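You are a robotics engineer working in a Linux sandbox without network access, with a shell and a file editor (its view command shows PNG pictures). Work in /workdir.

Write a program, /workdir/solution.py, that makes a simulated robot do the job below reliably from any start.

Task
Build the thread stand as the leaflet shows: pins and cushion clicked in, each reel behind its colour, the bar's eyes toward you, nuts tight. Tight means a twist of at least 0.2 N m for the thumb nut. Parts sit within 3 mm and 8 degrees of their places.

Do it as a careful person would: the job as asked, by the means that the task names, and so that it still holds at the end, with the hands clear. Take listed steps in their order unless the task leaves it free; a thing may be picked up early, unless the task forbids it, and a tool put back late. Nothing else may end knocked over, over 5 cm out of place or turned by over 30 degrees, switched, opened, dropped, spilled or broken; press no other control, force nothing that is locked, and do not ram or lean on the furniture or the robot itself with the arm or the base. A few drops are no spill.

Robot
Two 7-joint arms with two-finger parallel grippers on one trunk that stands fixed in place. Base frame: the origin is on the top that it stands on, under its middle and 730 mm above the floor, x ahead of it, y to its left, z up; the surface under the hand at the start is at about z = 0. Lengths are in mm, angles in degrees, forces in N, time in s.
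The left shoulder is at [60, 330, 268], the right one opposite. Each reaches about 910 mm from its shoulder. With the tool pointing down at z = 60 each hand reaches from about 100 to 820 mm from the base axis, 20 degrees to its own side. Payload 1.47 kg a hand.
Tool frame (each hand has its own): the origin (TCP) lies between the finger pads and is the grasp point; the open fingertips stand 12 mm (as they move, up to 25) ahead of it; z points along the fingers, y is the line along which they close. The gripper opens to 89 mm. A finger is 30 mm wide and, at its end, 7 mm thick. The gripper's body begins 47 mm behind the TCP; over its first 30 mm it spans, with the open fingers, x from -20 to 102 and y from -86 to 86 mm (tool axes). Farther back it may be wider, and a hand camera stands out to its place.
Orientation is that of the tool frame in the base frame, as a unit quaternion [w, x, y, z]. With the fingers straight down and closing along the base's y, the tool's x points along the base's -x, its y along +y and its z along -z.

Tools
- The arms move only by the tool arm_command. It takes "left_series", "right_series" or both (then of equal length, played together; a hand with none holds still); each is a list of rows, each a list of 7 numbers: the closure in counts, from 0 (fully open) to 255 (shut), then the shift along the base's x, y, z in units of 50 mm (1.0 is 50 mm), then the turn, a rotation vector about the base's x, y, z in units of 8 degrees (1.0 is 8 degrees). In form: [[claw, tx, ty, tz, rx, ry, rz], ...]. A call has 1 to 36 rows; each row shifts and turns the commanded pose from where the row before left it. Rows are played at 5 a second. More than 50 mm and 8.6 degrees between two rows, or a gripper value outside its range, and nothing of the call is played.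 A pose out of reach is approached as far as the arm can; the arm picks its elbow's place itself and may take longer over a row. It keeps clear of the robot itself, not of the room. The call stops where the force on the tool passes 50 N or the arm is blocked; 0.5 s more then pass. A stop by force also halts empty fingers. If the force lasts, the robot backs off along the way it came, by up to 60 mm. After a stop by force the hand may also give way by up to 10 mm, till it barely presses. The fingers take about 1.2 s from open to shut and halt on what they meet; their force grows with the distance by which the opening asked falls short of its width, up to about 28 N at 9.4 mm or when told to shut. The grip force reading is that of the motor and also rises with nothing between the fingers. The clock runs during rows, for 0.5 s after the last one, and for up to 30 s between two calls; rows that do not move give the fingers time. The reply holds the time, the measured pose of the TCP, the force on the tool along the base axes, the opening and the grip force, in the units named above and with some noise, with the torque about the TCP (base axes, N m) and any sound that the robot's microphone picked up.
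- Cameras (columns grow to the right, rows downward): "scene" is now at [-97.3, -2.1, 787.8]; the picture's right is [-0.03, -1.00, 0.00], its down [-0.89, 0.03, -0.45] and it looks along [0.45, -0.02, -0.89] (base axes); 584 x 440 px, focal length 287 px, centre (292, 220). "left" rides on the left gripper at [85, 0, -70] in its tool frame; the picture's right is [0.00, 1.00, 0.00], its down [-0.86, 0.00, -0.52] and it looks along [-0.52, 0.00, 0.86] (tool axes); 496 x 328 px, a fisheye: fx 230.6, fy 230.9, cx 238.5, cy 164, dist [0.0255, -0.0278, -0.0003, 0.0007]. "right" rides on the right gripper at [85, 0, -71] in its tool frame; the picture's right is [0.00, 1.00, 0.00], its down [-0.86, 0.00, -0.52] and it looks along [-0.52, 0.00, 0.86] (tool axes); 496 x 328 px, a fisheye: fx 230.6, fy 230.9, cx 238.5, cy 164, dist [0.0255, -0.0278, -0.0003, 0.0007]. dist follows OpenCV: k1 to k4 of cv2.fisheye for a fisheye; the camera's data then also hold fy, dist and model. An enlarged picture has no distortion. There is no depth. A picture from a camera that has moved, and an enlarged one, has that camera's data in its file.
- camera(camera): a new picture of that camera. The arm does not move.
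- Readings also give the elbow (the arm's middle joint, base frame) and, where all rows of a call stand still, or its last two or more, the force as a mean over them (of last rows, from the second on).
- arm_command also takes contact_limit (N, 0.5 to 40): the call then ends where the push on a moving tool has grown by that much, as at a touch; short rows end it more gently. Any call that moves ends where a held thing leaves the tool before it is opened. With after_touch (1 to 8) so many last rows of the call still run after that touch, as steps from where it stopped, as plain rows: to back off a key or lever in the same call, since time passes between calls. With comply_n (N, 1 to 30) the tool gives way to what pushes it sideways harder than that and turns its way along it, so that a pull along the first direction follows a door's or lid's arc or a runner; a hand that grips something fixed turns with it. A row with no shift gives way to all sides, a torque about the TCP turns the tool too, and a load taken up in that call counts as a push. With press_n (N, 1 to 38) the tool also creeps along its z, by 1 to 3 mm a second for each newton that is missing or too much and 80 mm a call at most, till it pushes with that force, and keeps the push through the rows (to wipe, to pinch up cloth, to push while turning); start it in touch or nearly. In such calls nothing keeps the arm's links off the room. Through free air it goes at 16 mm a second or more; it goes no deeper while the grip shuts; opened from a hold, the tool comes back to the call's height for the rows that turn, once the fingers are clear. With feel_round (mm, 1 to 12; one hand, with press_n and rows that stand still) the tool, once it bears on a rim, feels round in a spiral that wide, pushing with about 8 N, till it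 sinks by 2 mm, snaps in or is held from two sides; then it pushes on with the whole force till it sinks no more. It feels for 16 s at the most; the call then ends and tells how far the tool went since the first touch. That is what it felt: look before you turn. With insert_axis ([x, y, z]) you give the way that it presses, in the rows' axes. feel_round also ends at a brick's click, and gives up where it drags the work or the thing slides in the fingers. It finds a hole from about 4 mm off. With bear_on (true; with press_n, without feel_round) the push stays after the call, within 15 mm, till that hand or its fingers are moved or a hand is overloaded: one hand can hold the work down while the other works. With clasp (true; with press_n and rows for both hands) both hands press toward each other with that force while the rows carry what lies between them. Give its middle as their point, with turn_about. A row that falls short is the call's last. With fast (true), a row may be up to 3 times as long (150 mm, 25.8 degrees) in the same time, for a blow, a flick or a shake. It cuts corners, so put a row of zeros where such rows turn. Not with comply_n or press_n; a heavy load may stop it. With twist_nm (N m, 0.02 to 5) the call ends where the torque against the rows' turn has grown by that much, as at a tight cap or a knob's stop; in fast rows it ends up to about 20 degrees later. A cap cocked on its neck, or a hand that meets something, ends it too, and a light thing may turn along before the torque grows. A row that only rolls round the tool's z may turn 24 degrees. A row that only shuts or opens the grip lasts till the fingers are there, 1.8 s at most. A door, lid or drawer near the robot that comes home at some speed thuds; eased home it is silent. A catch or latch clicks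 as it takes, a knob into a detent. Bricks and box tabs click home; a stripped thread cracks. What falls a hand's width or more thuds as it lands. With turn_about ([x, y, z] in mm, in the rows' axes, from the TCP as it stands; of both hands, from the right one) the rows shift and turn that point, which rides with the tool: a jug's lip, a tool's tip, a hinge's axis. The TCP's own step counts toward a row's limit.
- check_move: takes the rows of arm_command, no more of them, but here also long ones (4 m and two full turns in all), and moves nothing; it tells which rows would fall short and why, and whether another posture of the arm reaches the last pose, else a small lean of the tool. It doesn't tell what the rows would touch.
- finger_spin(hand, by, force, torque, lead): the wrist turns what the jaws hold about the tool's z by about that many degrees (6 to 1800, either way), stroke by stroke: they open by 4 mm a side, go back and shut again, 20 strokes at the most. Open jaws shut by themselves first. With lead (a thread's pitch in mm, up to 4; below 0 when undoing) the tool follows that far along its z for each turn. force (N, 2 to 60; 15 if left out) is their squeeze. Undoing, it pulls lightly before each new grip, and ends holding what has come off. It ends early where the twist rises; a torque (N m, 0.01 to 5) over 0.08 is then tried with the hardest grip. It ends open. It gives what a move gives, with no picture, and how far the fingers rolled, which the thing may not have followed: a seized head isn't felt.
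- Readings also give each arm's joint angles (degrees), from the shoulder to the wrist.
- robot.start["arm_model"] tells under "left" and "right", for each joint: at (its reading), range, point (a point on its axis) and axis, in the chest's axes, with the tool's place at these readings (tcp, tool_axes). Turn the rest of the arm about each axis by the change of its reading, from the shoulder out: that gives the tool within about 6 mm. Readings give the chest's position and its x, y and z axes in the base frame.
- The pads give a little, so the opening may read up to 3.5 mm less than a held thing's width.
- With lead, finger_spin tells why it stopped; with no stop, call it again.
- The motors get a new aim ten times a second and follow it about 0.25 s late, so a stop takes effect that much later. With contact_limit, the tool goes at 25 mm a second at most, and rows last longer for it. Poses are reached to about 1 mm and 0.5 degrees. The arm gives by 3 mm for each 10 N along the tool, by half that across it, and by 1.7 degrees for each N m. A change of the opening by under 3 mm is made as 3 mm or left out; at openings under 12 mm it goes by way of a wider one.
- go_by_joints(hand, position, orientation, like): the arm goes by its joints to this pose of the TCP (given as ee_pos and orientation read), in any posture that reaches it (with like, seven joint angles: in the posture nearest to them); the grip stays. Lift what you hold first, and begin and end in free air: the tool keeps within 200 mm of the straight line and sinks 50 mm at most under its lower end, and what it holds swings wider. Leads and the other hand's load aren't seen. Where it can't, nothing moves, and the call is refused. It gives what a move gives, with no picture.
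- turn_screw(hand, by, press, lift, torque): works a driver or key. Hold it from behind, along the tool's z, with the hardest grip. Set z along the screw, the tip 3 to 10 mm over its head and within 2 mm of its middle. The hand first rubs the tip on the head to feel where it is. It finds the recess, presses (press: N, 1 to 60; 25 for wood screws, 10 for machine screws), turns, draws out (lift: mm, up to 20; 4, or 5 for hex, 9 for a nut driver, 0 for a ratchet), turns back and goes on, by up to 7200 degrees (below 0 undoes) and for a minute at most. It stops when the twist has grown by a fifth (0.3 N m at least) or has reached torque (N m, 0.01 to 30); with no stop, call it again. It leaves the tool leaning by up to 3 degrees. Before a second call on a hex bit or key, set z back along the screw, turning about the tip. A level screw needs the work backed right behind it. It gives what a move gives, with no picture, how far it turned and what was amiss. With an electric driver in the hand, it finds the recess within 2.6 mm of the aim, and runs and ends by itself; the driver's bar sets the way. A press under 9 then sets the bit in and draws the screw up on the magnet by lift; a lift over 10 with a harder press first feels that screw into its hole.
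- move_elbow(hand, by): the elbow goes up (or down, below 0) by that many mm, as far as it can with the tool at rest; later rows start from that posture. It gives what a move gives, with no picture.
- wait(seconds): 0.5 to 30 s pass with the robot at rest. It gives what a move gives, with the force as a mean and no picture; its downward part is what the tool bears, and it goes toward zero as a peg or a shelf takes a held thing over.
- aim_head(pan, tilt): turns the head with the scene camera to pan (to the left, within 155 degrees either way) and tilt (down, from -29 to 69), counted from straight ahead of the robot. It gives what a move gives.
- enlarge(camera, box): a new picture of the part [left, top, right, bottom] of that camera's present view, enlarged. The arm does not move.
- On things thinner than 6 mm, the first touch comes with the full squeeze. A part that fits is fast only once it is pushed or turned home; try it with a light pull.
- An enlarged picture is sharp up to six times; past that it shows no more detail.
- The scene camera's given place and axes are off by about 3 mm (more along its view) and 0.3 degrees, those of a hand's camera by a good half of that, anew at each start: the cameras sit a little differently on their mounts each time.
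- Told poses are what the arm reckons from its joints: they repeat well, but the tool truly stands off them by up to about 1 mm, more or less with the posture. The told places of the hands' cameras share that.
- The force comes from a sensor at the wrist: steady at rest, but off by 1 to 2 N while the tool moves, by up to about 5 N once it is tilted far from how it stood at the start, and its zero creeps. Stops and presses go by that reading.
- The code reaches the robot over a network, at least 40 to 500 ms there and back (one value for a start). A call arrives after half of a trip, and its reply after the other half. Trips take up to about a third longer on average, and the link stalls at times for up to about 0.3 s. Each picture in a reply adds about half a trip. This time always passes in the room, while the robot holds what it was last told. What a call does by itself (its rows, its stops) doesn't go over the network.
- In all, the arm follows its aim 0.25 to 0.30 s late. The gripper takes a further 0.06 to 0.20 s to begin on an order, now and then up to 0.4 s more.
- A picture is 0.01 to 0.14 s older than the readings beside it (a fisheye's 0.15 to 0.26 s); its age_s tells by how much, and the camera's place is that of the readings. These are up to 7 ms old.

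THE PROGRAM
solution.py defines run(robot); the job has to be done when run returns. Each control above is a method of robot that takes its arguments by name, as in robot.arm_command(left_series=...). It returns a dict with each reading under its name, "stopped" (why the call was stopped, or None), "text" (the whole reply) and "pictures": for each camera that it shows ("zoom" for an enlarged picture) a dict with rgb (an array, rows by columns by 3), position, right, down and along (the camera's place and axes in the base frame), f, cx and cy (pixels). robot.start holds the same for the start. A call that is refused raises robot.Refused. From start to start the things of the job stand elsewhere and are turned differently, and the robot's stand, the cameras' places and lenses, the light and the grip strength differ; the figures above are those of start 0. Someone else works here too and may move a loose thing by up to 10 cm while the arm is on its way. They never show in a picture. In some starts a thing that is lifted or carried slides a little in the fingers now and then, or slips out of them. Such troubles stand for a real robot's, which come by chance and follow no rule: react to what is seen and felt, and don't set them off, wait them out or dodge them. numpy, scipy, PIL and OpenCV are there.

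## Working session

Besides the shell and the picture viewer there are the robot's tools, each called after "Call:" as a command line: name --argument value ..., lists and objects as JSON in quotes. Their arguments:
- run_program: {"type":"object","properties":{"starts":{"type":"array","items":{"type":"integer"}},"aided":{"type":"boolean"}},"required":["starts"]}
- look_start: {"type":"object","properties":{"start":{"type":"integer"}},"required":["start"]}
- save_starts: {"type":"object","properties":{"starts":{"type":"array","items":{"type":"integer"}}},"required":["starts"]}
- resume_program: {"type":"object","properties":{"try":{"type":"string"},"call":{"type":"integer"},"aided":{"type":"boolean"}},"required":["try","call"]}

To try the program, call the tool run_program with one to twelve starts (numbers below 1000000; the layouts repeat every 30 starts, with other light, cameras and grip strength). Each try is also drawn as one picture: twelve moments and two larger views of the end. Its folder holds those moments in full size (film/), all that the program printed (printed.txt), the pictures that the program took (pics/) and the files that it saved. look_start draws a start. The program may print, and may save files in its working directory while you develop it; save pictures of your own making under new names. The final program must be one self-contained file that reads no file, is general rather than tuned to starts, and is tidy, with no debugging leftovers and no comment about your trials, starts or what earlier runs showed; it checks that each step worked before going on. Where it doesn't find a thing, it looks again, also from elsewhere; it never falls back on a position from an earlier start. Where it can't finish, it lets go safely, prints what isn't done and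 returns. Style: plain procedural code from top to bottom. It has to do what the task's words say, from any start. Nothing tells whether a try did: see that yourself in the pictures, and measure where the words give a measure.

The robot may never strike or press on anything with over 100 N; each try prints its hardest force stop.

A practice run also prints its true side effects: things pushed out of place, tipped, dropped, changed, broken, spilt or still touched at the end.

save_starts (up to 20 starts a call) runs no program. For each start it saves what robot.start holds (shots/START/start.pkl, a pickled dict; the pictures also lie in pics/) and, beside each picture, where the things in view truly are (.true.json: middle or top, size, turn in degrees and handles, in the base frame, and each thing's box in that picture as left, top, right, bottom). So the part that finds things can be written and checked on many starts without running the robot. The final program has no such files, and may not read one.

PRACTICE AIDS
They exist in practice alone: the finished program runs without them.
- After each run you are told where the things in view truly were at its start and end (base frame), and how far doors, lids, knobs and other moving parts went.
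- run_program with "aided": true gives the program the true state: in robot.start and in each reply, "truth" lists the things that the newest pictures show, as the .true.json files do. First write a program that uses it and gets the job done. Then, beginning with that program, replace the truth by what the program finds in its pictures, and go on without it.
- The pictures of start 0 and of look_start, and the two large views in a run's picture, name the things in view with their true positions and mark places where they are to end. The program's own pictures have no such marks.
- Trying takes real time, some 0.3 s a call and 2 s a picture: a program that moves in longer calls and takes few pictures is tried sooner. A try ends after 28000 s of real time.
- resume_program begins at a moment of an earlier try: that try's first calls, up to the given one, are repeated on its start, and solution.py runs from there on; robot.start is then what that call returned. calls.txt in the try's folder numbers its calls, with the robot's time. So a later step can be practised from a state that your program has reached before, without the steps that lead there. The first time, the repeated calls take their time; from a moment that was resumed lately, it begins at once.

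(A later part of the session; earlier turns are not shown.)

```bash
cd /workdir; for s in 0 16 22 28; do echo == $s; grep -E "===|REFUSED|EXC|real|sits|insert |pick " runs/019_start$s/log.txt | grep -E "^(    |=|R|r)" | cut -c1-170; done | head -150
```

```text
== 0
REFUSED go_by_joints travel<look_closely<pick it found no way there; nothing moved
    pick False pin
REFUSED go_by_joints travel<look_closely<pick it found no way there; nothing moved
    pick False pin
    pick True pin
REFUSED go_by_joints travel<bring<place_part it found no way there; nothing moved
REFUSED go_by_joints travel<bring<place_part it found no way there; nothing moved
REFUSED go_by_joints travel<bring<place_part it found no way there; nothing moved
    pick True pin
REFUSED go_by_joints travel<bring<place_part it found no way there; nothing moved
REFUSED go_by_joints travel<bring<place_part it found no way there; nothing moved
REFUSED go_by_joints travel<bring<place_part it found no way there; nothing moved
    pick True pin
REFUSED go_by_joints travel<bring<place_part it found no way there; nothing moved
    insert True pin short -8.2
    sits True pin [207.7  92.1  41.1] tilt 0.0 yaw -87.3 sc 0.67   d [-0.3  0.1  0.6] T (array([209.,  94.,  42.]), -96.0, 1)
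=== fill True pin [-107.5  -30.    42. ] call 182
    pick False pin
    pick True pin
REFUSED go_by_joints travel<bring<place_part it found no way there; nothing moved
REFUSED go_by_joints travel<bring<place_part it found no way there; nothing moved
REFUSED go_by_joints travel<bring<place_part it found no way there; nothing moved
REFUSED go_by_joints travel<bring<place_part it found no way there; nothing moved
    pick True pin
REFUSED go_by_joints travel<bring<place_part it found no way there; nothing moved
REFUSED go_by_joints travel<bring<place_part it found no way there; nothing moved
REFUSED go_by_joints travel<bring<place_part it found no way there; nothing moved
REFUSED go_by_joints travel<bring<place_part it found no way there; nothing moved
    pick True pin
REFUSED go_by_joints travel<bring<place_part it found no way there; nothing moved
REFUSED go_by_joints travel<bring<place_part it found no way there; nothing moved
REFUSED go_by_joints travel<bring<place_part it found no way there; nothing moved
REFUSED go_by_joints travel<bring<place_part it found no way there; nothing moved
    pick True pin
REFUSED go_by_joints travel<bring<place_part it found no way there; nothing moved
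REFUSED go_by_joints travel<bring<place_part it found no way there; nothing moved
REFUSED go_by_joints travel<bring<place_part it found no way there; nothing moved
    pick True pin
REFUSED go_by_joints travel<bring<place_part it found no way there; nothing moved
REFUSED go_by_joints travel<bring<place_part it found no way there; nothing moved
    insert True pin short 3.7
    sits True pin [209.9  49.2  42.2] tilt 0.0 yaw -87.2 sc 0.75   d [-0.   0.2  1.6] T (array([211.,  51.,  42.]), -112.0, 1)
=== fill True pin [-64.5 -30.   42. ] call 315
    pick True pin
REFUSED go_by_joints travel<bring<place_part it found no way there; nothing moved
REFUSED go_by_joints travel<bring<place_part it found no way there; nothing moved
    insert True pin short -7.7
    sits True pin [212.7   7.8  41.9] tilt 0.0 yaw -87.1 sc 0.58   d [ 0.3 -0.2 -0. ] T (array([214.,   9.,  42.]), -105.0, 2)
=== fill True pin [-21.5 -30.   42. ] call 342
    pick True pin
REFUSED go_by_joints travel<bring<place_part it found no way there; nothing moved
    insert True pin short 0.1
    sits True pin [214.4 -34.5  42.8] tilt 0.0 yaw -87.1 sc 0.66   d [-0.1  0.2 -0.2] T (array([215., -34.,  42.]), 42.0, 0)
=== fill True pin [ 21.5 -30.   42. ] call 364
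    pick True pin
    insert True pin short -1.1
    sits True pin [216.1 -78.2  40.5] tilt 0.0 yaw -87.0 sc 0.53   d [-0.4 -0.1 -1.7] T (array([217., -77.,  42.]), 1.0, 1)
=== fill True pin [ 64.5 -30.   42. ] call 387
    pick True pin
    insert True pin short -1.1
    sits True pin [ 218.7 -121.2   41. ] tilt 0.0 yaw -87.1 sc 0.56   d [-0.3  0.1 -0.9] T (array([ 219., -120.,   42.]), 66.0, 0)
=== fill True pin [107.5 -30.   42. ] call 409
    pick True reel
    insert True reel short 0.2
    sits True reel [207.9  93.6  42.2] tilt 0.0 yaw -87.0 sc 0.86   d [ 0.2 -0.5 -0.3] T (array([209.,  93.,  43.]), -37.0, 0)
=== fill True reel [-107.5  -30.    42. ] call 432
    pick True reel
    insert True reel short 24.1
    sits True reel [210.1  50.4  42.1] tilt 0.0 yaw -86.9 sc 0.75   d [ 0.3 -0.6 -0.3] T (array([211.,  50.,  43.]), -29.0, 1)
=== fill True reel [-64.5 -30.   42. ] call 455
    pick True reel
    insert True reel short 0.4
    sits True reel [212.2   7.7  42.2] tilt 0.0 yaw -87.0 sc 0.90   d [ 0.2 -0.1 -0.1] T (array([213.,   8.,  43.]), -31.0, 0)
=== fill True reel [-21.5 -30.   42. ] call 476
    pick True reel
    insert True reel short 0.9
    sits True reel [213.9 -34.7  42.6] tilt 0.0 yaw -87.0 sc 0.89   d [-0.4 -0.   0.8] T (array([214., -35.,  43.]), -43.0, 0)
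=== fill True reel [ 21.5 -30.   42. ] call 497
    pick True reel
    insert True reel short -0.1
    sits True reel [215.9 -78.1  42.4] tilt 0.0 yaw -86.9 sc 0.92   d [-0.5 -0.4  0.1] T (array([217., -78.,  43.]), -61.0, 0)
=== fill True reel [ 64.5 -30.   42. ] call 518
    pick True reel
    insert True reel short 0.8
    sits True reel [ 218.8 -120.9   42.9] tilt 0.0 yaw -86.9 sc 0.90   d [ 0.2 -0.6  1.1] T (array([ 219., -121.,   43.]), -55.0, 0)
=== fill True reel [107.5 -30.   42. ] call 538
    pick True thimble
REFUSED go_by_joints travel<bring<place_part it found no way there; nothing moved
REFUSED go_by_joints travel<bring<place_part it found no way there; nothing moved
REFUSED go_by_joints travel<park<table_pictures it found no way there; nothing moved
REFUSED go_by_joints travel<bring<place_part it found no way there; nothing moved
REFUSED go_by_joints travel<put_back<place_part it found no way there; nothing moved
    pick False thimble
    pick False thimble
    pick False thimble
    pick False thimble
REFUSED go_by_joints travel<look_closely<pick it found no way there; nothing moved
    pick False thimble
    pick False thimble
=== fill False thimble [45. 42. 27.] call 634
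real 1571.6781446933746 cpu 252.289598558
== 16
    pick True pin
REFUSED go_by_joints travel<bring<place_part it found no way there; nothing moved
REFUSED go_by_joints travel<bring<place_part it found no way there; nothing moved
REFUSED go_by_joints travel<bring<place_part it found no way there; nothing moved
REFUSED go_by_joints travel<bring<place_part it found no way there; nothing moved
REFUSED go_by_joints travel<put_back<place_part it found no way there; nothing moved
    pick True pin
REFUSED go_by_joints travel<bring<place_part it found no way there; nothing moved
REFUSED go_by_joints travel<bring<place_part it found no way there; nothing moved
REFUSED go_by_joints travel<bring<place_part it found no way there; nothing moved
REFUSED go_by_joints travel<bring<place_part it found no way there; nothing moved
REFUSED go_by_joints travel<put_back<place_part it found no way there; nothing moved
    pick False pin
    pick False pin
    pick False pin
    pick False pin
    pick True pin
    insert True pin short -3.4
    sits True pin [338.  116.4  42. ] tilt 0.0 yaw -98.0 sc 0.81   d [ 0.4  0.1 -0.3] T (array([337., 117.,  42.]), 43.0, 0)
=== fill True pin [-107.5  -30.    42. ] call 189
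    pick True pin
REFUSED go_by_joints travel<bring<place_part it found no way there; nothing moved
REFUSED go_by_joints travel<bring<place_part it found no way there; nothing moved
REFUSED go_by_joints travel<bring<place_part it found no way there; nothing moved
REFUSED go_by_joints travel<bring<place_part it found no way there; nothing moved
REFUSED go_by_joints travel<put_back<place_part it found no way there; nothing moved
    pick False pin
    pick False pin
    pick False pin
    pick False pin
    pick True pin
    insert True pin short -3.8
    sits True pin [332.   74.1  42. ] tilt 0.0 yaw -98.0 sc 0.68   d [ 0.1  0.2 -0.5] T (array([331.,  74.,  42.]), -94.0, 0)
=== fill True pin [-64.5 -30.   42. ] call 283
    pick True pin
REFUSED go_by_joints travel<bring<place_part it found no way there; nothing moved
REFUSED go_by_joints travel<bring<place_part it found no way there; nothing moved
REFUSED go_by_joints travel<bring<place_part it found no way there; nothing moved
REFUSED go_by_joints travel<bring<place_part it found no way there; nothing moved
    pick True pin
REFUSED go_by_joints travel<bring<place_part it found no way there; nothing moved
REFUSED go_by_joints travel<bring<place_part it found no way there; nothing moved
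REFUSED go_by_joints travel<bring<place_part it found no way there; nothing moved
REFUSED go_by_joints travel<bring<place_part it found no way there; nothing moved
    pick False pin
    pick True pin
REFUSED go_by_joints travel<bring<place_part it found no way there; nothing moved
```

```bash
cd /workdir; n=$(grep -n "pick True pin" runs/019_start16/log.txt | head -1 | cut -d: -f1); sed -n "$((n-16)),$((n+45))p" runs/019_start16/log.txt | cut -c1-230; grep -E "real" runs/019_start*/log.txt
```

```text
    S pin [ 336.2 -264.7   44. ] tilt 0.0 yaw 0.0 sc 0.94 r [0.0, 0.02]
    S pin [ 301.  -264.6   44. ] tilt 0.0 yaw 0.0 sc 0.92 r [0.05, 0.1]
    S pin [ 371.4 -310.    44. ] tilt 0.0 yaw 0.0 sc 0.76 r [0.06, 0.11]
    S pin [ 336.1 -310.    44. ] tilt 0.0 yaw 0.0 sc 0.75 r [0.05, 0.09]
    S pin [ 301.1 -310.4   44. ] tilt 0.0 yaw 0.0 sc 0.73 s [0.05, 0.13]
    S pin [ 371.2 -265.5   44. ] tilt 0.0 yaw 0.0 sc 0.59 s [0.1, 0.1]
    S thimble [ 390.  -389.9   14. ] tilt 0.0 yaw 0.0 sc 0.72 s [0.12, 0.23]
 73  119.8 arm set_gap<pick | r [ 330.  -364.5  229.8] d[ 0.1  0.1 -0.1] y-90 g17.3 F[ 0.   0.  -0.2] J3 -8 J7 -92 E[ -94 -343  523]  
 74  124.4 go_ travel<look_closely<pick | r [ 301.5 -264.7  205.1] d[-28.4  99.9 -24.8] y-144 g17.3 F[ 0.   0.  -0.2] J3 125 J7 -170 E[  97 -429  546]  
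 75  125.8 arm travel<look_closely | r [ 300.7 -264.7  127.8] d[-0.3 -0.1  0.1] y-144 g17.3 F[-0.3 -0.1  0. ] J3 108 J7 -158 E[ 138 -438  534]  
 76  125.8 enl look_closely<pick right p032  
    near pin [ 301.2 -264.8   45.6] tilt 0.0 yaw 0.0 sc 0.81 r [0.05, 0.09] was [ 301.  -264.6   44. ] 0.92 T (array([ 300., -265.,   45.]), 0.0, 0)
 77  127.5 arm pick | r [ 301.  -265.2  117.5] d[-0.2 -0.4  0.2] y-144 g17.3 F[-0.2  0.2 -0.2] J3 106 J7 -156 E[ 145 -439  532]  
 78  131.3 arm pick | r [ 300.8 -265.    49.6] d[-0.4 -0.2 -0. ] y-144 g17.3 F[-0.3  0.2 -0.2] J3 86 J7 -146 E[ 183 -418  525]  
 79  133.2 arm set_gap<pick | r [ 300.8 -265.    49.5] d[-0.4 -0.2 -0.1] y-144 g6.1 F[-0.3  0.1 -0.1] J3 86 J7 -146 E[ 183 -418  525]  
 80  134.8 arm pick | r [ 300.9 -265.1   63.1] d[-0.3 -0.3 -0.5] y-144 g6.1 F[-0.3 -0.1 -0.3] J3 90 J7 -149 E[ 174 -422  527]  
    pick True pin
 81  136.7 arm rise<travel | r [ 301.1 -264.8  204.9] d[-0.1  0.  -0.1] y-144 g6.1 F[-0.3  0.1 -0.3] J3 120 J7 -154 E[ 138 -481  513]  
REFUSED go_by_joints travel<bring<place_part it found no way there; nothing moved
REFUSED go_by_joints travel<bring<place_part it found no way there; nothing moved
REFUSED go_by_joints travel<bring<place_part it found no way there; nothing moved
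REFUSED go_by_joints travel<bring<place_part it found no way there; nothing moved
REFUSED go_by_joints travel<put_back<place_part it found no way there; nothing moved
 82  139.1 arm set_gap<put_back<place_part | r [ 301.1 -264.8  204.8] d[-0.1  0.  -0.2] y-144 g16.8 F[-0.4  0.1 -0.3] J3 120 J7 -154 E[ 138 -481  513]  ['heard: thud']
 83  143.4 go_ travel<park<table_pictures | r [ 329.9 -365.2  230.3] d[  28.7 -100.4   25.3] y-90 g16.8 F[-0.2  0.2 -0.3] J3 -8 J7 -92 E[ -93 -342  523]  
 84  143.4 enl table_pictures<survey scene p033  
 85  143.4 enl table_pictures<survey scene p034  
 86  143.4 enl table_pictures<survey scene p035  
    find_base True [352.9   5.8   0. ] T [(array([352.,   6.,  64.]), -98.0, 0)]
 87  143.4 enl survey left p036  
 88  143.4 enl survey right p037  
 89  143.4 enl find_parts<survey scene p038  
    near bar [ 405.4 -216.1   20. ] tilt 0.0 yaw -0.0 sc 0.64 s [0.35, 0.61] was [ 405.4 -216.    20. ] 0.59 T (array([ 405., -220.,   20.]), 0.0, 0)
 90  143.4 enl find_parts<survey scene p039  
    near reel [376.9 287.3  29. ] tilt 0.0 yaw 0.0 sc 0.68 s [0.15, 0.19] was [376.7 287.2  29. ] 0.70 T (array([375., 287.,  30.]), 0.0, 0)
 91  143.4 enl find_parts<survey scene p040  
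    near pin [ 300.5 -265.4   44. ] tilt 0.0 yaw 0.0 sc 0.73 s [0.09, 0.1] was [ 300.4 -265.4   44. ] 0.70 T (array([ 299., -265.,   45.]), -77.0, 0)
 92  143.4 enl find_parts<survey scene p041  
    near pin [ 301.1 -310.5   44. ] tilt 0.0 yaw 0.0 sc 0.75 s [0.08, 0.14] was [ 300.9 -310.3   44. ] 0.64 T (array([ 300., -310.,   45.]), 0.0, 0)
 93  143.4 enl find_parts<survey scene p042  
    near pin [ 371.2 -265.6   44. ] tilt 0.0 yaw 0.0 sc 0.60 s [0.11, 0.13] was [ 370.8 -265.4   44. ] 0.57 T (array([ 370., -265.,   45.]), 0.0, 0)
    S bar [ 405.4 -216.1   20. ] tilt 0.0 yaw -0.0 sc 0.64 s [0.35, 0.61]
    S reel [317.2 223.5  29. ] tilt 0.0 yaw 0.0 sc 0.80 s [-0.37, 0.29]
    S reel [317.4 288.   29. ] tilt 0.0 yaw 0.0 sc 0.79 s [0.57, 0.98]
    S reel [436.8 287.7  29. ] tilt 0.0 yaw 0.0 sc 0.79 l [-0.08, -0.37]
    S reel [436.6 223.2  29. ] tilt 0.0 yaw 0.0 sc 0.78 l [0.3, 1.04]
    S reel [377.4 223.4  29. ] tilt 0.0 yaw 0.0 sc 0.77 s [0.89, 0.53]
    S reel [376.9 287.3  29. ] tilt 0.0 yaw 0.0 sc 0.68 s [0.15, 0.19]
    S cushion [ 421.  -288.3   29. ] tilt 0.0 yaw 0.0 sc 0.89 r [0.72, 0.4]
    S nut [ 516.6 -312.2   14. ] tilt 0.0 yaw 0.0 sc 0.88 r [0.3, 1.1]
    S nut [ 515.5 -265.2   14. ] tilt 0.0 yaw 0.0 sc 0.82 s [0.31, 1.07]
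    S pin [ 335.9 -264.9   44. ] tilt 0.0 yaw 0.0 sc 0.93 r [0.0, 0.03]
    S pin [ 371.1 -310.4   44. ] tilt 0.0 yaw 0.0 sc 0.78 r [0.06, 0.1]
    S pin [ 335.9 -310.3   44. ] tilt 0.0 yaw 0.0 sc 0.76 r [0.06, 0.1]
    S pin [ 300.5 -265.4   44. ] tilt 0.0 yaw 0.0 sc 0.73 s [0.09, 0.1]
    S pin [ 301.1 -310.5   44. ] tilt 0.0 yaw 0.0 sc 0.75 s [0.08, 0.14]
    S pin [ 371.2 -265.6   44. ] tilt 0.0 yaw 0.0 sc 0.60 s [0.11, 0.13]
    S thimble [ 391.6 -390.2   14. ] tilt 0.0 yaw 0.0 sc 0.76 r [0.07, 0.19]
 94  166.2 arm set_gap<pick | r [ 330.1 -365.1  230.2] d[ 0.2  0.1 -0.1] y-90 g16.8 F[-0.1  0.1 -0.2] J3 -8 J7 -92 E[ -93 -342  523]  
 95  170.6 go_ travel<look_closely<pick | r [ 300.4 -265.4  205.4] d[-29.5  99.8 -24.9] y-162 g16.8 F[ 0.  -0.2 -0.2] J3 130 J7 -158 E[  85 -412  553]  
 96  172.1 arm travel<look_closely | r [ 301.  -265.7  127.2] d[ 0.5 -0.3 -0.5] y-162 g16.8 F[-0.1  0.   0. ] J3 109 J7 -150 E[ 123 -412  547]  
 97  172.1 enl look_closely<pick right p043  
runs/019_start0/log.txt:real 1571.6781446933746 cpu 252.289598558
runs/019_start16/log.txt:real 986.6911308765411 cpu 300.395684476
runs/019_start22/log.txt:real 1272.873622894287 cpu 240.180623356
runs/019_start28/log.txt:real 282.17987537384033 cpu 91.153112817
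```

```bash
cd /workdir; cat dev/arm.py; tail -22 runs/019_start28/log.txt | cut -c1-220
```

```text
import pickle,numpy as np,json,glob
from scipy.spatial.transform import Rotation as Rot
from scipy.optimize import least_squares
np.set_printoptions(precision=0,suppress=True,linewidth=200)
def fk(m,q):
    R=np.eye(3); t=np.zeros(3); P=[];A=[]
    for p,a,d in zip(np.array(m['point']),np.array(m['axis']),np.array(q)-m['at']):
        P.append(R@p+t);A.append(R@a); Q=Rot.from_rotvec(np.radians(d)*a/np.linalg.norm(a)).as_matrix()
        t=t+R@(p-Q@p); R=R@Q
    o=np.array([0,0,268.])
    return np.array(P)+o,np.array(A),R@m['tcp']+t+o,R@np.array(m['tool_axes']).T
def body(m,q):
    P,A,tcp,T=fk(m,q); w=P[4]; corner=w+342.5*A[4]*np.sign(A[4]@(P[3]-w))
    return np.vstack([np.linspace(corner,w,12),np.linspace(P[3],corner,3),np.linspace(P[1],P[3],5),[w+(P[6]-w)*[1,1,0]]]),tcp,T
def clear(m,q,reels):
    B,tcp,T=body(m,q); fx=reels[0]-35
    cab=np.hypot(np.maximum(fx-B[:,0],0),np.maximum(655-B[:,2],0)).min()
    return cab,B[:,1].min()-(reels[1]-955),tcp
def tool(yaw,lean=0): return Rot.from_euler('z',yaw,degrees=True).as_matrix()@np.diag([-1.,1,-1])@Rot.from_euler('y',lean,degrees=True).as_matrix()
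def ik(m,p,R,like):
    def f(q):
        _,_,tcp,T=fk(m,q); return np.r_[tcp-p,Rot.from_matrix(T@R.T).as_rotvec()*200,(q-like)*0.01]
    return least_squares(f,np.array(like,float)).x
def start(i):
    s=pickle.load(open(f'/workdir/shots/{i}/start.pkl','rb'))
    T=json.load(open(glob.glob(f'/workdir/shots/{i}/pics/*scene*.true.json')[0]))['things']
    return s,(np.mean([x['centre'] for x in T if 'cotton' in x['name']],0)[:2]/50).round(1)*50
  File "solution.py", line 272, in rise
    return place[2] > height - 5 or move(hand, [*place[:2], height])
                                    ~~~~^^^^^^^^^^^^^^^^^^^^^^^^^^^^
  File "solution.py", line 252, in move
    return play({hand: rows_to(hand, place, yaw, lean, step)}, **options)
  File "solution.py", line 236, in play
    stopped = call('arm_command', **{hand + '_series': rows[first:first + 36] for hand, rows in series.items()},
              ~~~~^^^^^^^^^^^^^^^^^^^^^^^^^^^^^^^^^^^^^^^^^^^^^^^^^^^^^^^^^^^^^^^^^^^^^^^^^^^^^^^^^^^^^^^^^^^^^^
                   **options)['stopped']
                   ^^^^^^^^^^
  File "solution.py", line 1016, in call
    try: r = _call0(control, **a)
             ~~~~~~^^^^^^^^^^^^^^
  File "solution.py", line 170, in call
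    reply = getattr(state['robot'], control)(**arguments)
    return self._answer()
           ~~~~~~~~~~~~^^
Refused: row 1 steps farther than a row can; nothing moved
real 282.17987537384033 cpu 91.153112817
```

```bash
cd /workdir; grep -B30 -m1 "^REFUSED arm" runs/019_start28/log.txt | grep -v "^    S" | cut -c1-230 | tail -22; echo; grep -E "===|REFUSED|EXC|real|sits|insert |pick " runs/019_start22/log.txt | grep -E "^(    |=|R|r)" | cut -c1-170 | grep -v REFUSED
```

```text
120  230.7 enl table_pictures<survey scene p054  
    find_base True [377.6 107.3  -0. ] T [(array([377., 107.,  64.]), -86.0, 0)]
121  230.7 enl survey left p055  
122  230.7 enl survey right p056  
123  230.7 enl find_parts<survey scene p057  
    near bar [ 405.8 -115.5   20. ] tilt 0.0 yaw -179.9 sc 0.53 s [0.38, 0.65] was [ 405.6 -115.5   20. ] 0.54 T (array([ 405., -120.,   20.]), 0.0, 0)
124  230.7 enl find_parts<survey scene p058  
    near pin [ 301.6 -165.    44. ] tilt 0.0 yaw 0.0 sc 0.81 s [0.12, 0.12] was [ 301.  -164.7   44. ] 0.69 T (array([ 300., -165.,   45.]), 0.0, 0)
125  230.7 enl find_parts<survey scene p059  
    near pin [ 336.7 -165.    44. ] tilt 0.0 yaw 0.0 sc 0.79 s [0.14, 0.14] was [ 336.6 -165.    44. ] 0.68 T (array([ 335., -165.,   45.]), 0.0, 0)
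126  249.6 arm set_gap<pick | r [ 330.2 -364.9  230. ] d[ 0.1  0.1 -0.3] y-90 g16.8 F[-0.1 -0.1  0.4] J3 -8 J7 -92 E[ -94 -342  522]  ['hardest press of base, trunk or arm so far: 97 N', 'stops so far: 3']
127  253.5 go_ travel<look_closely<pick | r [ 455.8 -226.4  178.2] d[125.7 138.6 -52.1] y-96 g16.8 F[0.5 0.3 0.9] J3 67 J7 -123 E[ 129 -460  527] stopped (right hand): the arm was blocked (forearm on something outside) ['the right
    pick False pin
REFUSED arm_command rise<travel row 1 steps farther than a row can; nothing moved

    pick False pin
    pick True pin
    pick True pin
    pick True pin
    insert True pin short -3.3
    sits True pin [319.9 102.7  40.8] tilt 0.0 yaw -93.4 sc 0.80   d [ 0.1 -0.  -1. ] T (array([320., 104.,  42.]), -112.0, 0)
=== fill True pin [-107.5  -30.    42. ] call 157
    pick True pin
    pick True pin
    insert True pin short -3.1
    sits True pin [316.9  59.7  41.4] tilt 0.0 yaw -93.4 sc 0.78   d [-0.2 -0.4 -0.9] T (array([318.,  61.,  42.]), 46.0, 0)
=== fill True pin [-64.5 -30.   42. ] call 195
    pick True pin
    insert True pin short -1.7
    sits True pin [313.9  16.9  41.7] tilt 0.0 yaw -93.5 sc 0.75   d [ 0.  -0.3 -0.4] T (array([315.,  17.,  42.]), 47.0, 1)
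=== fill True pin [-21.5 -30.   42. ] call 217
    pick True pin
    insert True pin short -1.9
    sits True pin [311.6 -25.3  41.8] tilt 0.0 yaw -93.5 sc 0.58   d [-0.3  0.2 -0.5] T (array([312., -25.,  42.]), 53.0, 1)
=== fill True pin [ 21.5 -30.   42. ] call 238
    pick False pin
    pick True pin
    insert True pin short -2.1
    sits True pin [309.  -68.4  41.4] tilt 0.0 yaw -93.4 sc 0.63   d [-0.4  0.2 -0.8] T (array([310., -68.,  42.]), 65.0, 1)
=== fill True pin [ 64.5 -30.   42. ] call 279
    pick True pin
    insert True pin short -2.2
    sits True pin [ 307.  -112.    41.1] tilt 0.0 yaw -93.4 sc 0.79   d [-0.1 -0.7 -1.4] T (array([ 308., -111.,   42.]), 54.0, 1)
=== fill True pin [107.5 -30.   42. ] call 314
    pick True reel
    insert True reel short -0.7
    sits True reel [320.5 102.5  41.9] tilt 0.0 yaw -93.4 sc 0.82   d [ 0.4 -0.4 -0.6] T (array([321., 102.,  43.]), -24.0, 1)
=== fill True reel [-107.5  -30.    42. ] call 337
    pick True reel
    insert True reel short -0.7
    sits True reel [317.7  61.6  41.3] tilt 0.0 yaw -93.5 sc 0.54   d [ 0.1  1.7 -0.8] T (array([319.,  62.,  43.]), -36.0, 2)
=== fill True reel [-64.5 -30.   42. ] call 361
    pick True reel
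    insert True reel short -0.0
    sits True reel [315.9  17.2  42.4] tilt 0.0 yaw -93.5 sc 0.88   d [0.8 0.5 0.3] T (array([316.,  17.,  43.]), -36.0, 0)
=== fill True reel [-21.5 -30.   42. ] call 382
    pick True reel
    insert True reel short -0.2
    sits True reel [312.1 -26.1  41.7] tilt 0.0 yaw -93.4 sc 0.86   d [-0.5 -0.  -0.2] T (array([312., -26.,  43.]), -40.0, 0)
=== fill True reel [ 21.5 -30.   42. ] call 402
    pick True reel
    insert True reel short 0.2
    sits True reel [310.1 -69.2  42.4] tilt 0.0 yaw -93.3 sc 0.88   d [ 0.1 -0.2  0.4] T (array([310., -69.,  43.]), -78.0, 0)
=== fill True reel [ 64.5 -30.   42. ] call 424
    pick True reel
    insert True reel short 0.3
    sits True reel [ 308.  -112.1   42.1] tilt 0.0 yaw -93.4 sc 0.89   d [ 0.3 -0.5  0.5] T (array([ 308., -112.,   43.]), -31.0, 0)
=== fill True reel [107.5 -30.   42. ] call 446
    pick False thimble
    pick False thimble
    pick False thimble
    pick False thimble
    pick False thimble
    pick False thimble
    pick False thimble
=== fill False thimble [45. 42. 27.] call 523
real 1272.873622894287 cpu 240.180623356
```

```bash
cd /workdir; n=$(grep -n "call 446" runs/019_start22/log.txt | head -1 | cut -d: -f1); sed -n "$n,$((n+60))p" runs/019_start22/log.txt | grep -v -E "^    S|enl |near (bar|nut|cush)" | cut -c1-250 | head -24; echo; n=$(grep -n "call 538" runs/019_start0/log.txt | head -1 | cut -d: -f1); sed -n "$n,$((n+90))p" runs/019_start0/log.txt | grep -v -E "^    S|enl |near (bar|nut|cush)" | cut -c1-250 | head -50
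```

```text
=== fill True reel [107.5 -30.   42. ] call 446
447  966.5 arm rise<travel | l [ 307.6 -111.3  205.1] d[0.1 0.6 0.1] y138 g43.2 F[-0.1 -0.1 -0.1] J3 4 J7 19 E[110 247 550]  ['hardest press of base, trunk or arm so far: 38 N', 'stops so far: 1']
448  969.7 go_ travel<park | l [330.1 365.5 230.3] d[ 22.6 477.4  25.3] y90 g43.2 F[-0.2 -0.1  0.1] J3 -8 J7 -92 E[-94 341 523]  ['hardest press of base, trunk or arm so far: 38 N', 'stops so far: 1']
449  971.6 arm set_gap<pick | r [ 330.1 -364.6  230.1] d[ 0.   0.2 -0.1] y-90 g30.8 F[ 0.4 -0.3  0.1] J3 -8 J7 -92 E[ -93 -343  523]  ['hardest press of base, trunk or arm so far: 38 N', 'stops so far: 1']
450  976.2 go_ travel<look_closely<pick | r [ 287.2 -506.3  204.7] d[ -42.9 -141.5  -25.5] y132 g30.8 F[ 0.2 -0.3  0.4] J3 41 J7 -175 E[  95 -334  564]  ['hardest press of base, trunk or arm so far: 38 N', 'stops so far: 1']
451  978.1 arm travel<look_closely | r [ 285.8 -506.5  112.9] d[-0.3  1.1 41.2] y132 g30.8 F[ 0.1 -0.3  0.6] J3 134 J7 -176 E[ 127 -361  556]  ['right hand out of reach, approached as far as the arm can: row 3 (row 3: joint 1, 5, 7 at its end (1 is a
    pick False thimble
452  980.2 arm rise<travel | r [ 285.3 -506.   205.6] d[-0.5  0.5  0.6] y132 g30.8 F[ 0.3 -0.4  0.3] J3 42 J7 -176 E[  96 -332  564]  ['hardest press of base, trunk or arm so far: 38 N', 'stops so far: 1']
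453  985.0 go_ travel<park<table_pictures | r [ 330.2 -364.3  230.3] d[ 44.4 142.2  25.3] y-90 g30.8 F[ 0.3 -0.3  0.3] J3 -7 J7 -92 E[ -93 -341  523]  ['hardest press of base, trunk or arm so far: 38 N', 'stops so far: 1']
    find_base True [343.5  -5.6   0. ] T [(array([344.,  -6.,  64.]), -93.0, 0)]
460 1001.9 arm set_gap<pick | l [330.5 365.1 230. ] d[ 0.4 -0.4 -0.3] y90 g31.2 F[ 0.1 -0.1  0.1] J3 -8 J7 -92 E[-93 342 523]  ['hardest press of base, trunk or arm so far: 38 N', 'stops so far: 1']
461 1005.0 go_ travel<look_closely<pick | l [421.5 518.4 205.3] d[ 91.4 152.9 -25. ] y-144 g31.2 F[-0.1 -0.2 -0.2] J3 -2 J7 9 E[ 60 331 566]  ['hardest press of base, trunk or arm so far: 38 N', 'stops so far: 1']
462 1007.1 arm travel<look_closely | l [420.4 517.9  71.7] d[-0.4 -0.4  0. ] y-144 g31.2 F[0.2 0.1 0. ] J3 -2 J7 8 E[125 363 557]  ['hardest press of base, trunk or arm so far: 38 N', 'stops so far: 1']
    near thimble [436.3 531.3  15.6] tilt 0.0 yaw 0.0 sc 0.18 l [0.13, 0.12] was [420.8 518.3  14. ] 0.86 T (array([ 390., -388.,   11.]), 19.0, 0)
    pick False thimble
464 1010.5 arm rise<travel | l [420.3 518.4 205.1] d[-0.5  0.1  0.1] y-144 g31.2 F[ 0.   0.1 -0.1] J3 -2 J7 9 E[ 57 331 566]  ['hardest press of base, trunk or arm so far: 38 N', 'stops so far: 1']
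465 1013.6 go_ travel<park<table_pictures | l [329.5 365.1 229.5] d[ -91.3 -153.2   24.5] y90 g31.2 F[ 0.3  0.1 -0.2] J3 -8 J7 -92 E[-94 343 522]  ['hardest press of base, trunk or arm so far: 38 N', 'stops so far: 1']
    find_base True [343.5  -5.6   0. ] T [(array([344.,  -6.,  64.]), -93.0, 0)]
472 1029.3 arm set_gap<pick | l [329.7 365.3 229.6] d[0.2 0.2 0.1] y90 g31.2 F[ 0.4 -0.1 -0.3] J3 -8 J7 -92 E[-94 343 522]  ['hardest press of base, trunk or arm so far: 38 N', 'stops so far: 1']
473 1032.2 go_ travel<look_closely<pick | l [347.1  75.4 205. ] d[  17.6 -289.7  -24.5] y72 g31.2 F[-0.2  0.1 -0.4] J3 -6 J7 -65 E[ 48 352 565]  ['hardest press of base, trunk or arm so far: 38 N', 'stops so far: 1']
474 1035.1 arm travel<look_closely | l [347.5  73.7  72. ] d[ 0.4 -0.7  0.3] y72 g31.2 F[0.6 0.5 0.1] J3 -6 J7 -66 E[100 294 561]  ['hardest press of base, trunk or arm so far: 38 N', 'stops so far: 1']
    near thimble [339.9  83.3  16. ] tilt 0.0 yaw 0.0 sc 0.22 l [-0.06, 0.06] was [347.1  74.4  14. ] 0.82 T (array([ 390., -388.,   11.]), 19.0, 0)
    pick False thimble
476 1038.2 arm rise<travel | l [346.3  72.9 204.9] d[-0.8 -1.5 -0.1] y72 g31.2 F[ 0.  -0.1 -0.5] J3 -4 J7 -65 E[ 45 351 565]  ['hardest press of base, trunk or arm so far: 38 N', 'stops so far: 1']

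=== fill True reel [107.5 -30.   42. ] call 538
539 1177.2 arm rise<travel | l [ 218.7 -120.   204.7] d[-0.3  0.1 -0.3] y120 g42.8 F[-0.4  0.6  0.3] J3 11 J7 11 E[ 93 255 554]  
540 1180.3 go_ travel<park | l [330.3 365.5 229.9] d[111.3 485.6  24.9] y90 g42.8 F[-0.3  0.4  0.2] J3 -8 J7 -92 E[-93 342 523]  
541 1182.2 arm set_gap<pick | r [ 330.2 -364.9  229.7] d[0.2 0.2 0.1] y-90 g30.8 F[ 0.7 -0.4  0.4] J3 -8 J7 -92 E[ -94 -343  523]  
542 1186.6 go_ travel<look_closely<pick | r [ 315.  -375.3  204.9] d[-15.  -10.2 -24.7] y162 g30.8 F[0.5 0.1 0. ] J3 -62 J7 -127 E[  72 -494  516]  
543 1188.9 arm travel<look_closely | r [ 315.9 -375.    71.9] d[0.6 0.2 0.2] y162 g30.8 F[ 0.4 -0.6  0.3] J3 -90 J7 -120 E[ 127 -469  522]  
    near thimble [ 315.4 -375.3   10.4] tilt 0.0 yaw 0.0 sc 0.83 r [0.07, 0.23] was [ 315.3 -375.2   14. ] 0.62 T (array([ 316., -376.,   11.]), 131.0, 0)
545 1191.4 arm pick | r [ 316.  -374.8   56.3] d[0.6 0.5 0.2] y162 g30.8 F[ 0.4 -0.5  0.4] J3 -94 J7 -118 E[ 137 -468  520]  
546 1193.0 arm settle<pick | r [ 315.7 -375.7   56.1] d[ 0.3 -0.4 -0. ] y162 g30.8 F[ 0.4 -0.2  0. ] J3 -94 J7 -119 E[ 137 -469  520]  
547 1195.1 arm pick | r [ 314.5 -375.4   36.5] d[-0.9 -0.1  5.1] y162 g30.8 F[ 0.  -0.6  1.8] J3 -100 J7 -115 E[ 150 -468  516] stopped in row 2 (right hand): touch 
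548 1196.7 arm pick | r [ 314.7 -375.4   37.6] d[0.2 0.  0.1] y162 g30.8 F[ 0.6 -0.5  0.4] J3 -99 J7 -115 E[ 149 -467  517]  
549 1198.9 arm set_gap<pick | r [ 314.7 -375.3   37.7] d[0.2 0.1 0.2] y162 g18.0 F[ 0.6 -0.5  0.6] J3 -99 J7 -115 E[ 149 -467  517]  
550 1200.8 arm pick | r [ 314.8 -375.6   51.6] d[ 0.3 -0.2  0.1] y162 g18.0 F[ 0.5 -0.3 -0.1] J3 -95 J7 -117 E[ 139 -471  518]  
    pick True thimble
551 1203.1 arm rise<travel | r [ 314.7 -375.7  204.8] d[ 0.2 -0.3 -0.2] y162 g18.0 F[ 0.5 -0.6  0.1] J3 -62 J7 -127 E[  72 -494  516]  
REFUSED go_by_joints travel<bring<place_part it found no way there; nothing moved
REFUSED go_by_joints travel<bring<place_part it found no way there; nothing moved
552 1206.8 go_ travel<bring<place_part | r [286.9 -54.5 204.6] d[-27.6 320.9  -0.4] y-90 g18.0 F[ 0.6 -0.4  0.4] J3 -86 J7 -174 E[ 259 -326  490]  
553 1209.0 arm travel<bring | r [287.  -54.7  96.1] d[-0.1 -0.1  0. ] y-90 g18.0 F[ 0.3 -0.6  0.2] J3 -94 J7 -163 E[ 302 -316  441]  
    base_in None T [(array([244., -11.,  64.]), -87.0, 0)]
555 1211.8 arm rise<travel | r [287.4 -54.7 205.5] d[ 0.3 -0.1  0.5] y-90 g18.0 F[ 0.6 -0.2  0.3] J3 -82 J7 -169 E[ 284 -330  464]  
REFUSED go_by_joints travel<park<table_pictures it found no way there; nothing moved
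    find_base True [243.8 -11.7  -0. ] T [(array([244., -11.,  64.]), -87.0, 0)]
REFUSED go_by_joints travel<bring<place_part it found no way there; nothing moved
REFUSED go_by_joints travel<put_back<place_part it found no way there; nothing moved
559 1219.0 arm set_gap<put_back<place_part | r [287.3 -54.8 205.4] d[ 0.2 -0.2  0.4] y-90 g30.8 F[ 0.6 -0.2  0.3] J3 -82 J7 -169 E[ 284 -330  464]  ['heard: thud']
560 1223.7 go_ travel<park<table_pictures | r [ 329.8 -364.8  230.1] d[  42.7 -310.2   25.1] y-90 g30.8 F[ 0.1 -0.1  0.4] J3 -8 J7 -92 E[ -94 -343  523]  
    find_base True [243.8 -11.7  -0. ] T [(array([244., -11.,  64.]), -87.0, 0)]
567 1240.5 arm set_gap<pick | l [330.8 365.2 230. ] d[ 0.5 -0.3  0.1] y90 g30.8 F[-0.2  0.5  0.2] J3 -8 J7 -92 E[-92 342 523]  
568 1242.5 go_ travel<look_closely<pick | l [416.  512.8 205.1] d[ 85.7 147.3 -24.8] y84 g30.8 F[-0.5  0.6  0.5] J3 -11 J7 -121 E[ 47 336 565]  
569 1244.8 arm travel<look_closely | l [414.4 513.3  71.6] d[-0.8  0.5 -0.1] y84 g30.8 F[-0.1  0.6  0.4] J3 -12 J7 -124 E[121 358 558]  
    near thimble [420.7 531.4  14.7] tilt 0.0 yaw 0.0 sc 0.15 l [0.4, 0.43] was [415.2 512.8  14. ] 0.97 T (array([287., -53.,  27.]), -123.0, 0)
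    pick False thimble
571 1247.9 arm rise<travel | l [414.9 513.  204.9] d[-0.3  0.2 -0.1] y84 g30.8 F[0.  0.7 0.3] J3 -11 J7 -121 E[ 47 337 565]  
572 1249.8 go_ travel<park<table_pictures | l [329.9 364.9 229.9] d[ -85.3 -147.9   24.9] y90 g30.8 F[-0.2  0.6  0.3] J3 -7 J7 -92 E[-94 342 523]  
    find_base True [243.8 -11.7  -0. ] T [(array([244., -11.,  64.]), -87.0, 0)]
579 1266.0 arm set_gap<pick | l [330.2 365.  230. ] d[0.3 0.1 0.1] y90 g30.8 F[-0.2  1.   0.4] J3 -8 J7 -92 E[-93 342 523]  
580 1267.8 go_ travel<look_closely<pick | l [394.7 512.7 204.7] d[ 64.8 147.8 -25.2] y84 g30.8 F[-0.5  0.8  0.5] J3 -14 J7 -121 E[ 27 335 564]  
581 1270.0 arm travel<look_closely | l [393.5 512.   72.2] d[-0.5 -0.3  0.5] y84 g30.8 F[-0.4  0.9  0.5] J3 -16 J7 -124 E[103 354 562]  
    near thimble [383.  532.6  12.6] tilt 0.0 yaw 0.0 sc 0.17 l [0.44, 0.45] was [394.  512.3  14. ] 0.74 T (array([287., -53.,  27.]), -123.0, 0)
    pick False thimble
583 1273.0 arm rise<travel | l [393.5 512.1 205.5] d[-0.5 -0.2  0.5] y84 g30.8 F[-0.4  0.9  0.4] J3 -15 J7 -121 E[ 23 335 563]  
584 1274.8 go_ travel<park<table_pictures | l [330.3 365.4 229.9] d[ -63.7 -146.9   24.9] y90 g30.8 F[-0.6  0.7  0.9] J3 -8 J7 -92 E[-93 341 523]  
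    find_base True [243.8 -11.7  -0. ] T [(array([244., -11.,  64.]), -87.0, 0)]
591 1291.6 arm set_gap<pick | l [330.4 365.4 229.8] d[ 0.1  0.  -0.1] y90 g30.8 F[-0.8  0.6  0.7] J3 -8 J7 -92 E[-93 341 523]  
592 1294.2 go_ travel<look_closely<pick | l [395.7 518.  205. ] d[ 65.4 152.6 -24.9] y84 g30.8 F[-0.4  1.   0.4] J3 -11 J7 -122 E[ 32 331 564]  
593 1296.4 arm travel<look_closely | l [394.3 517.6  72.1] d[-1.  -0.3  0.4] y84 g30.8 F[-0.5  1.   0.3] J3 -12 J7 -125 E[106 356 561]  
```

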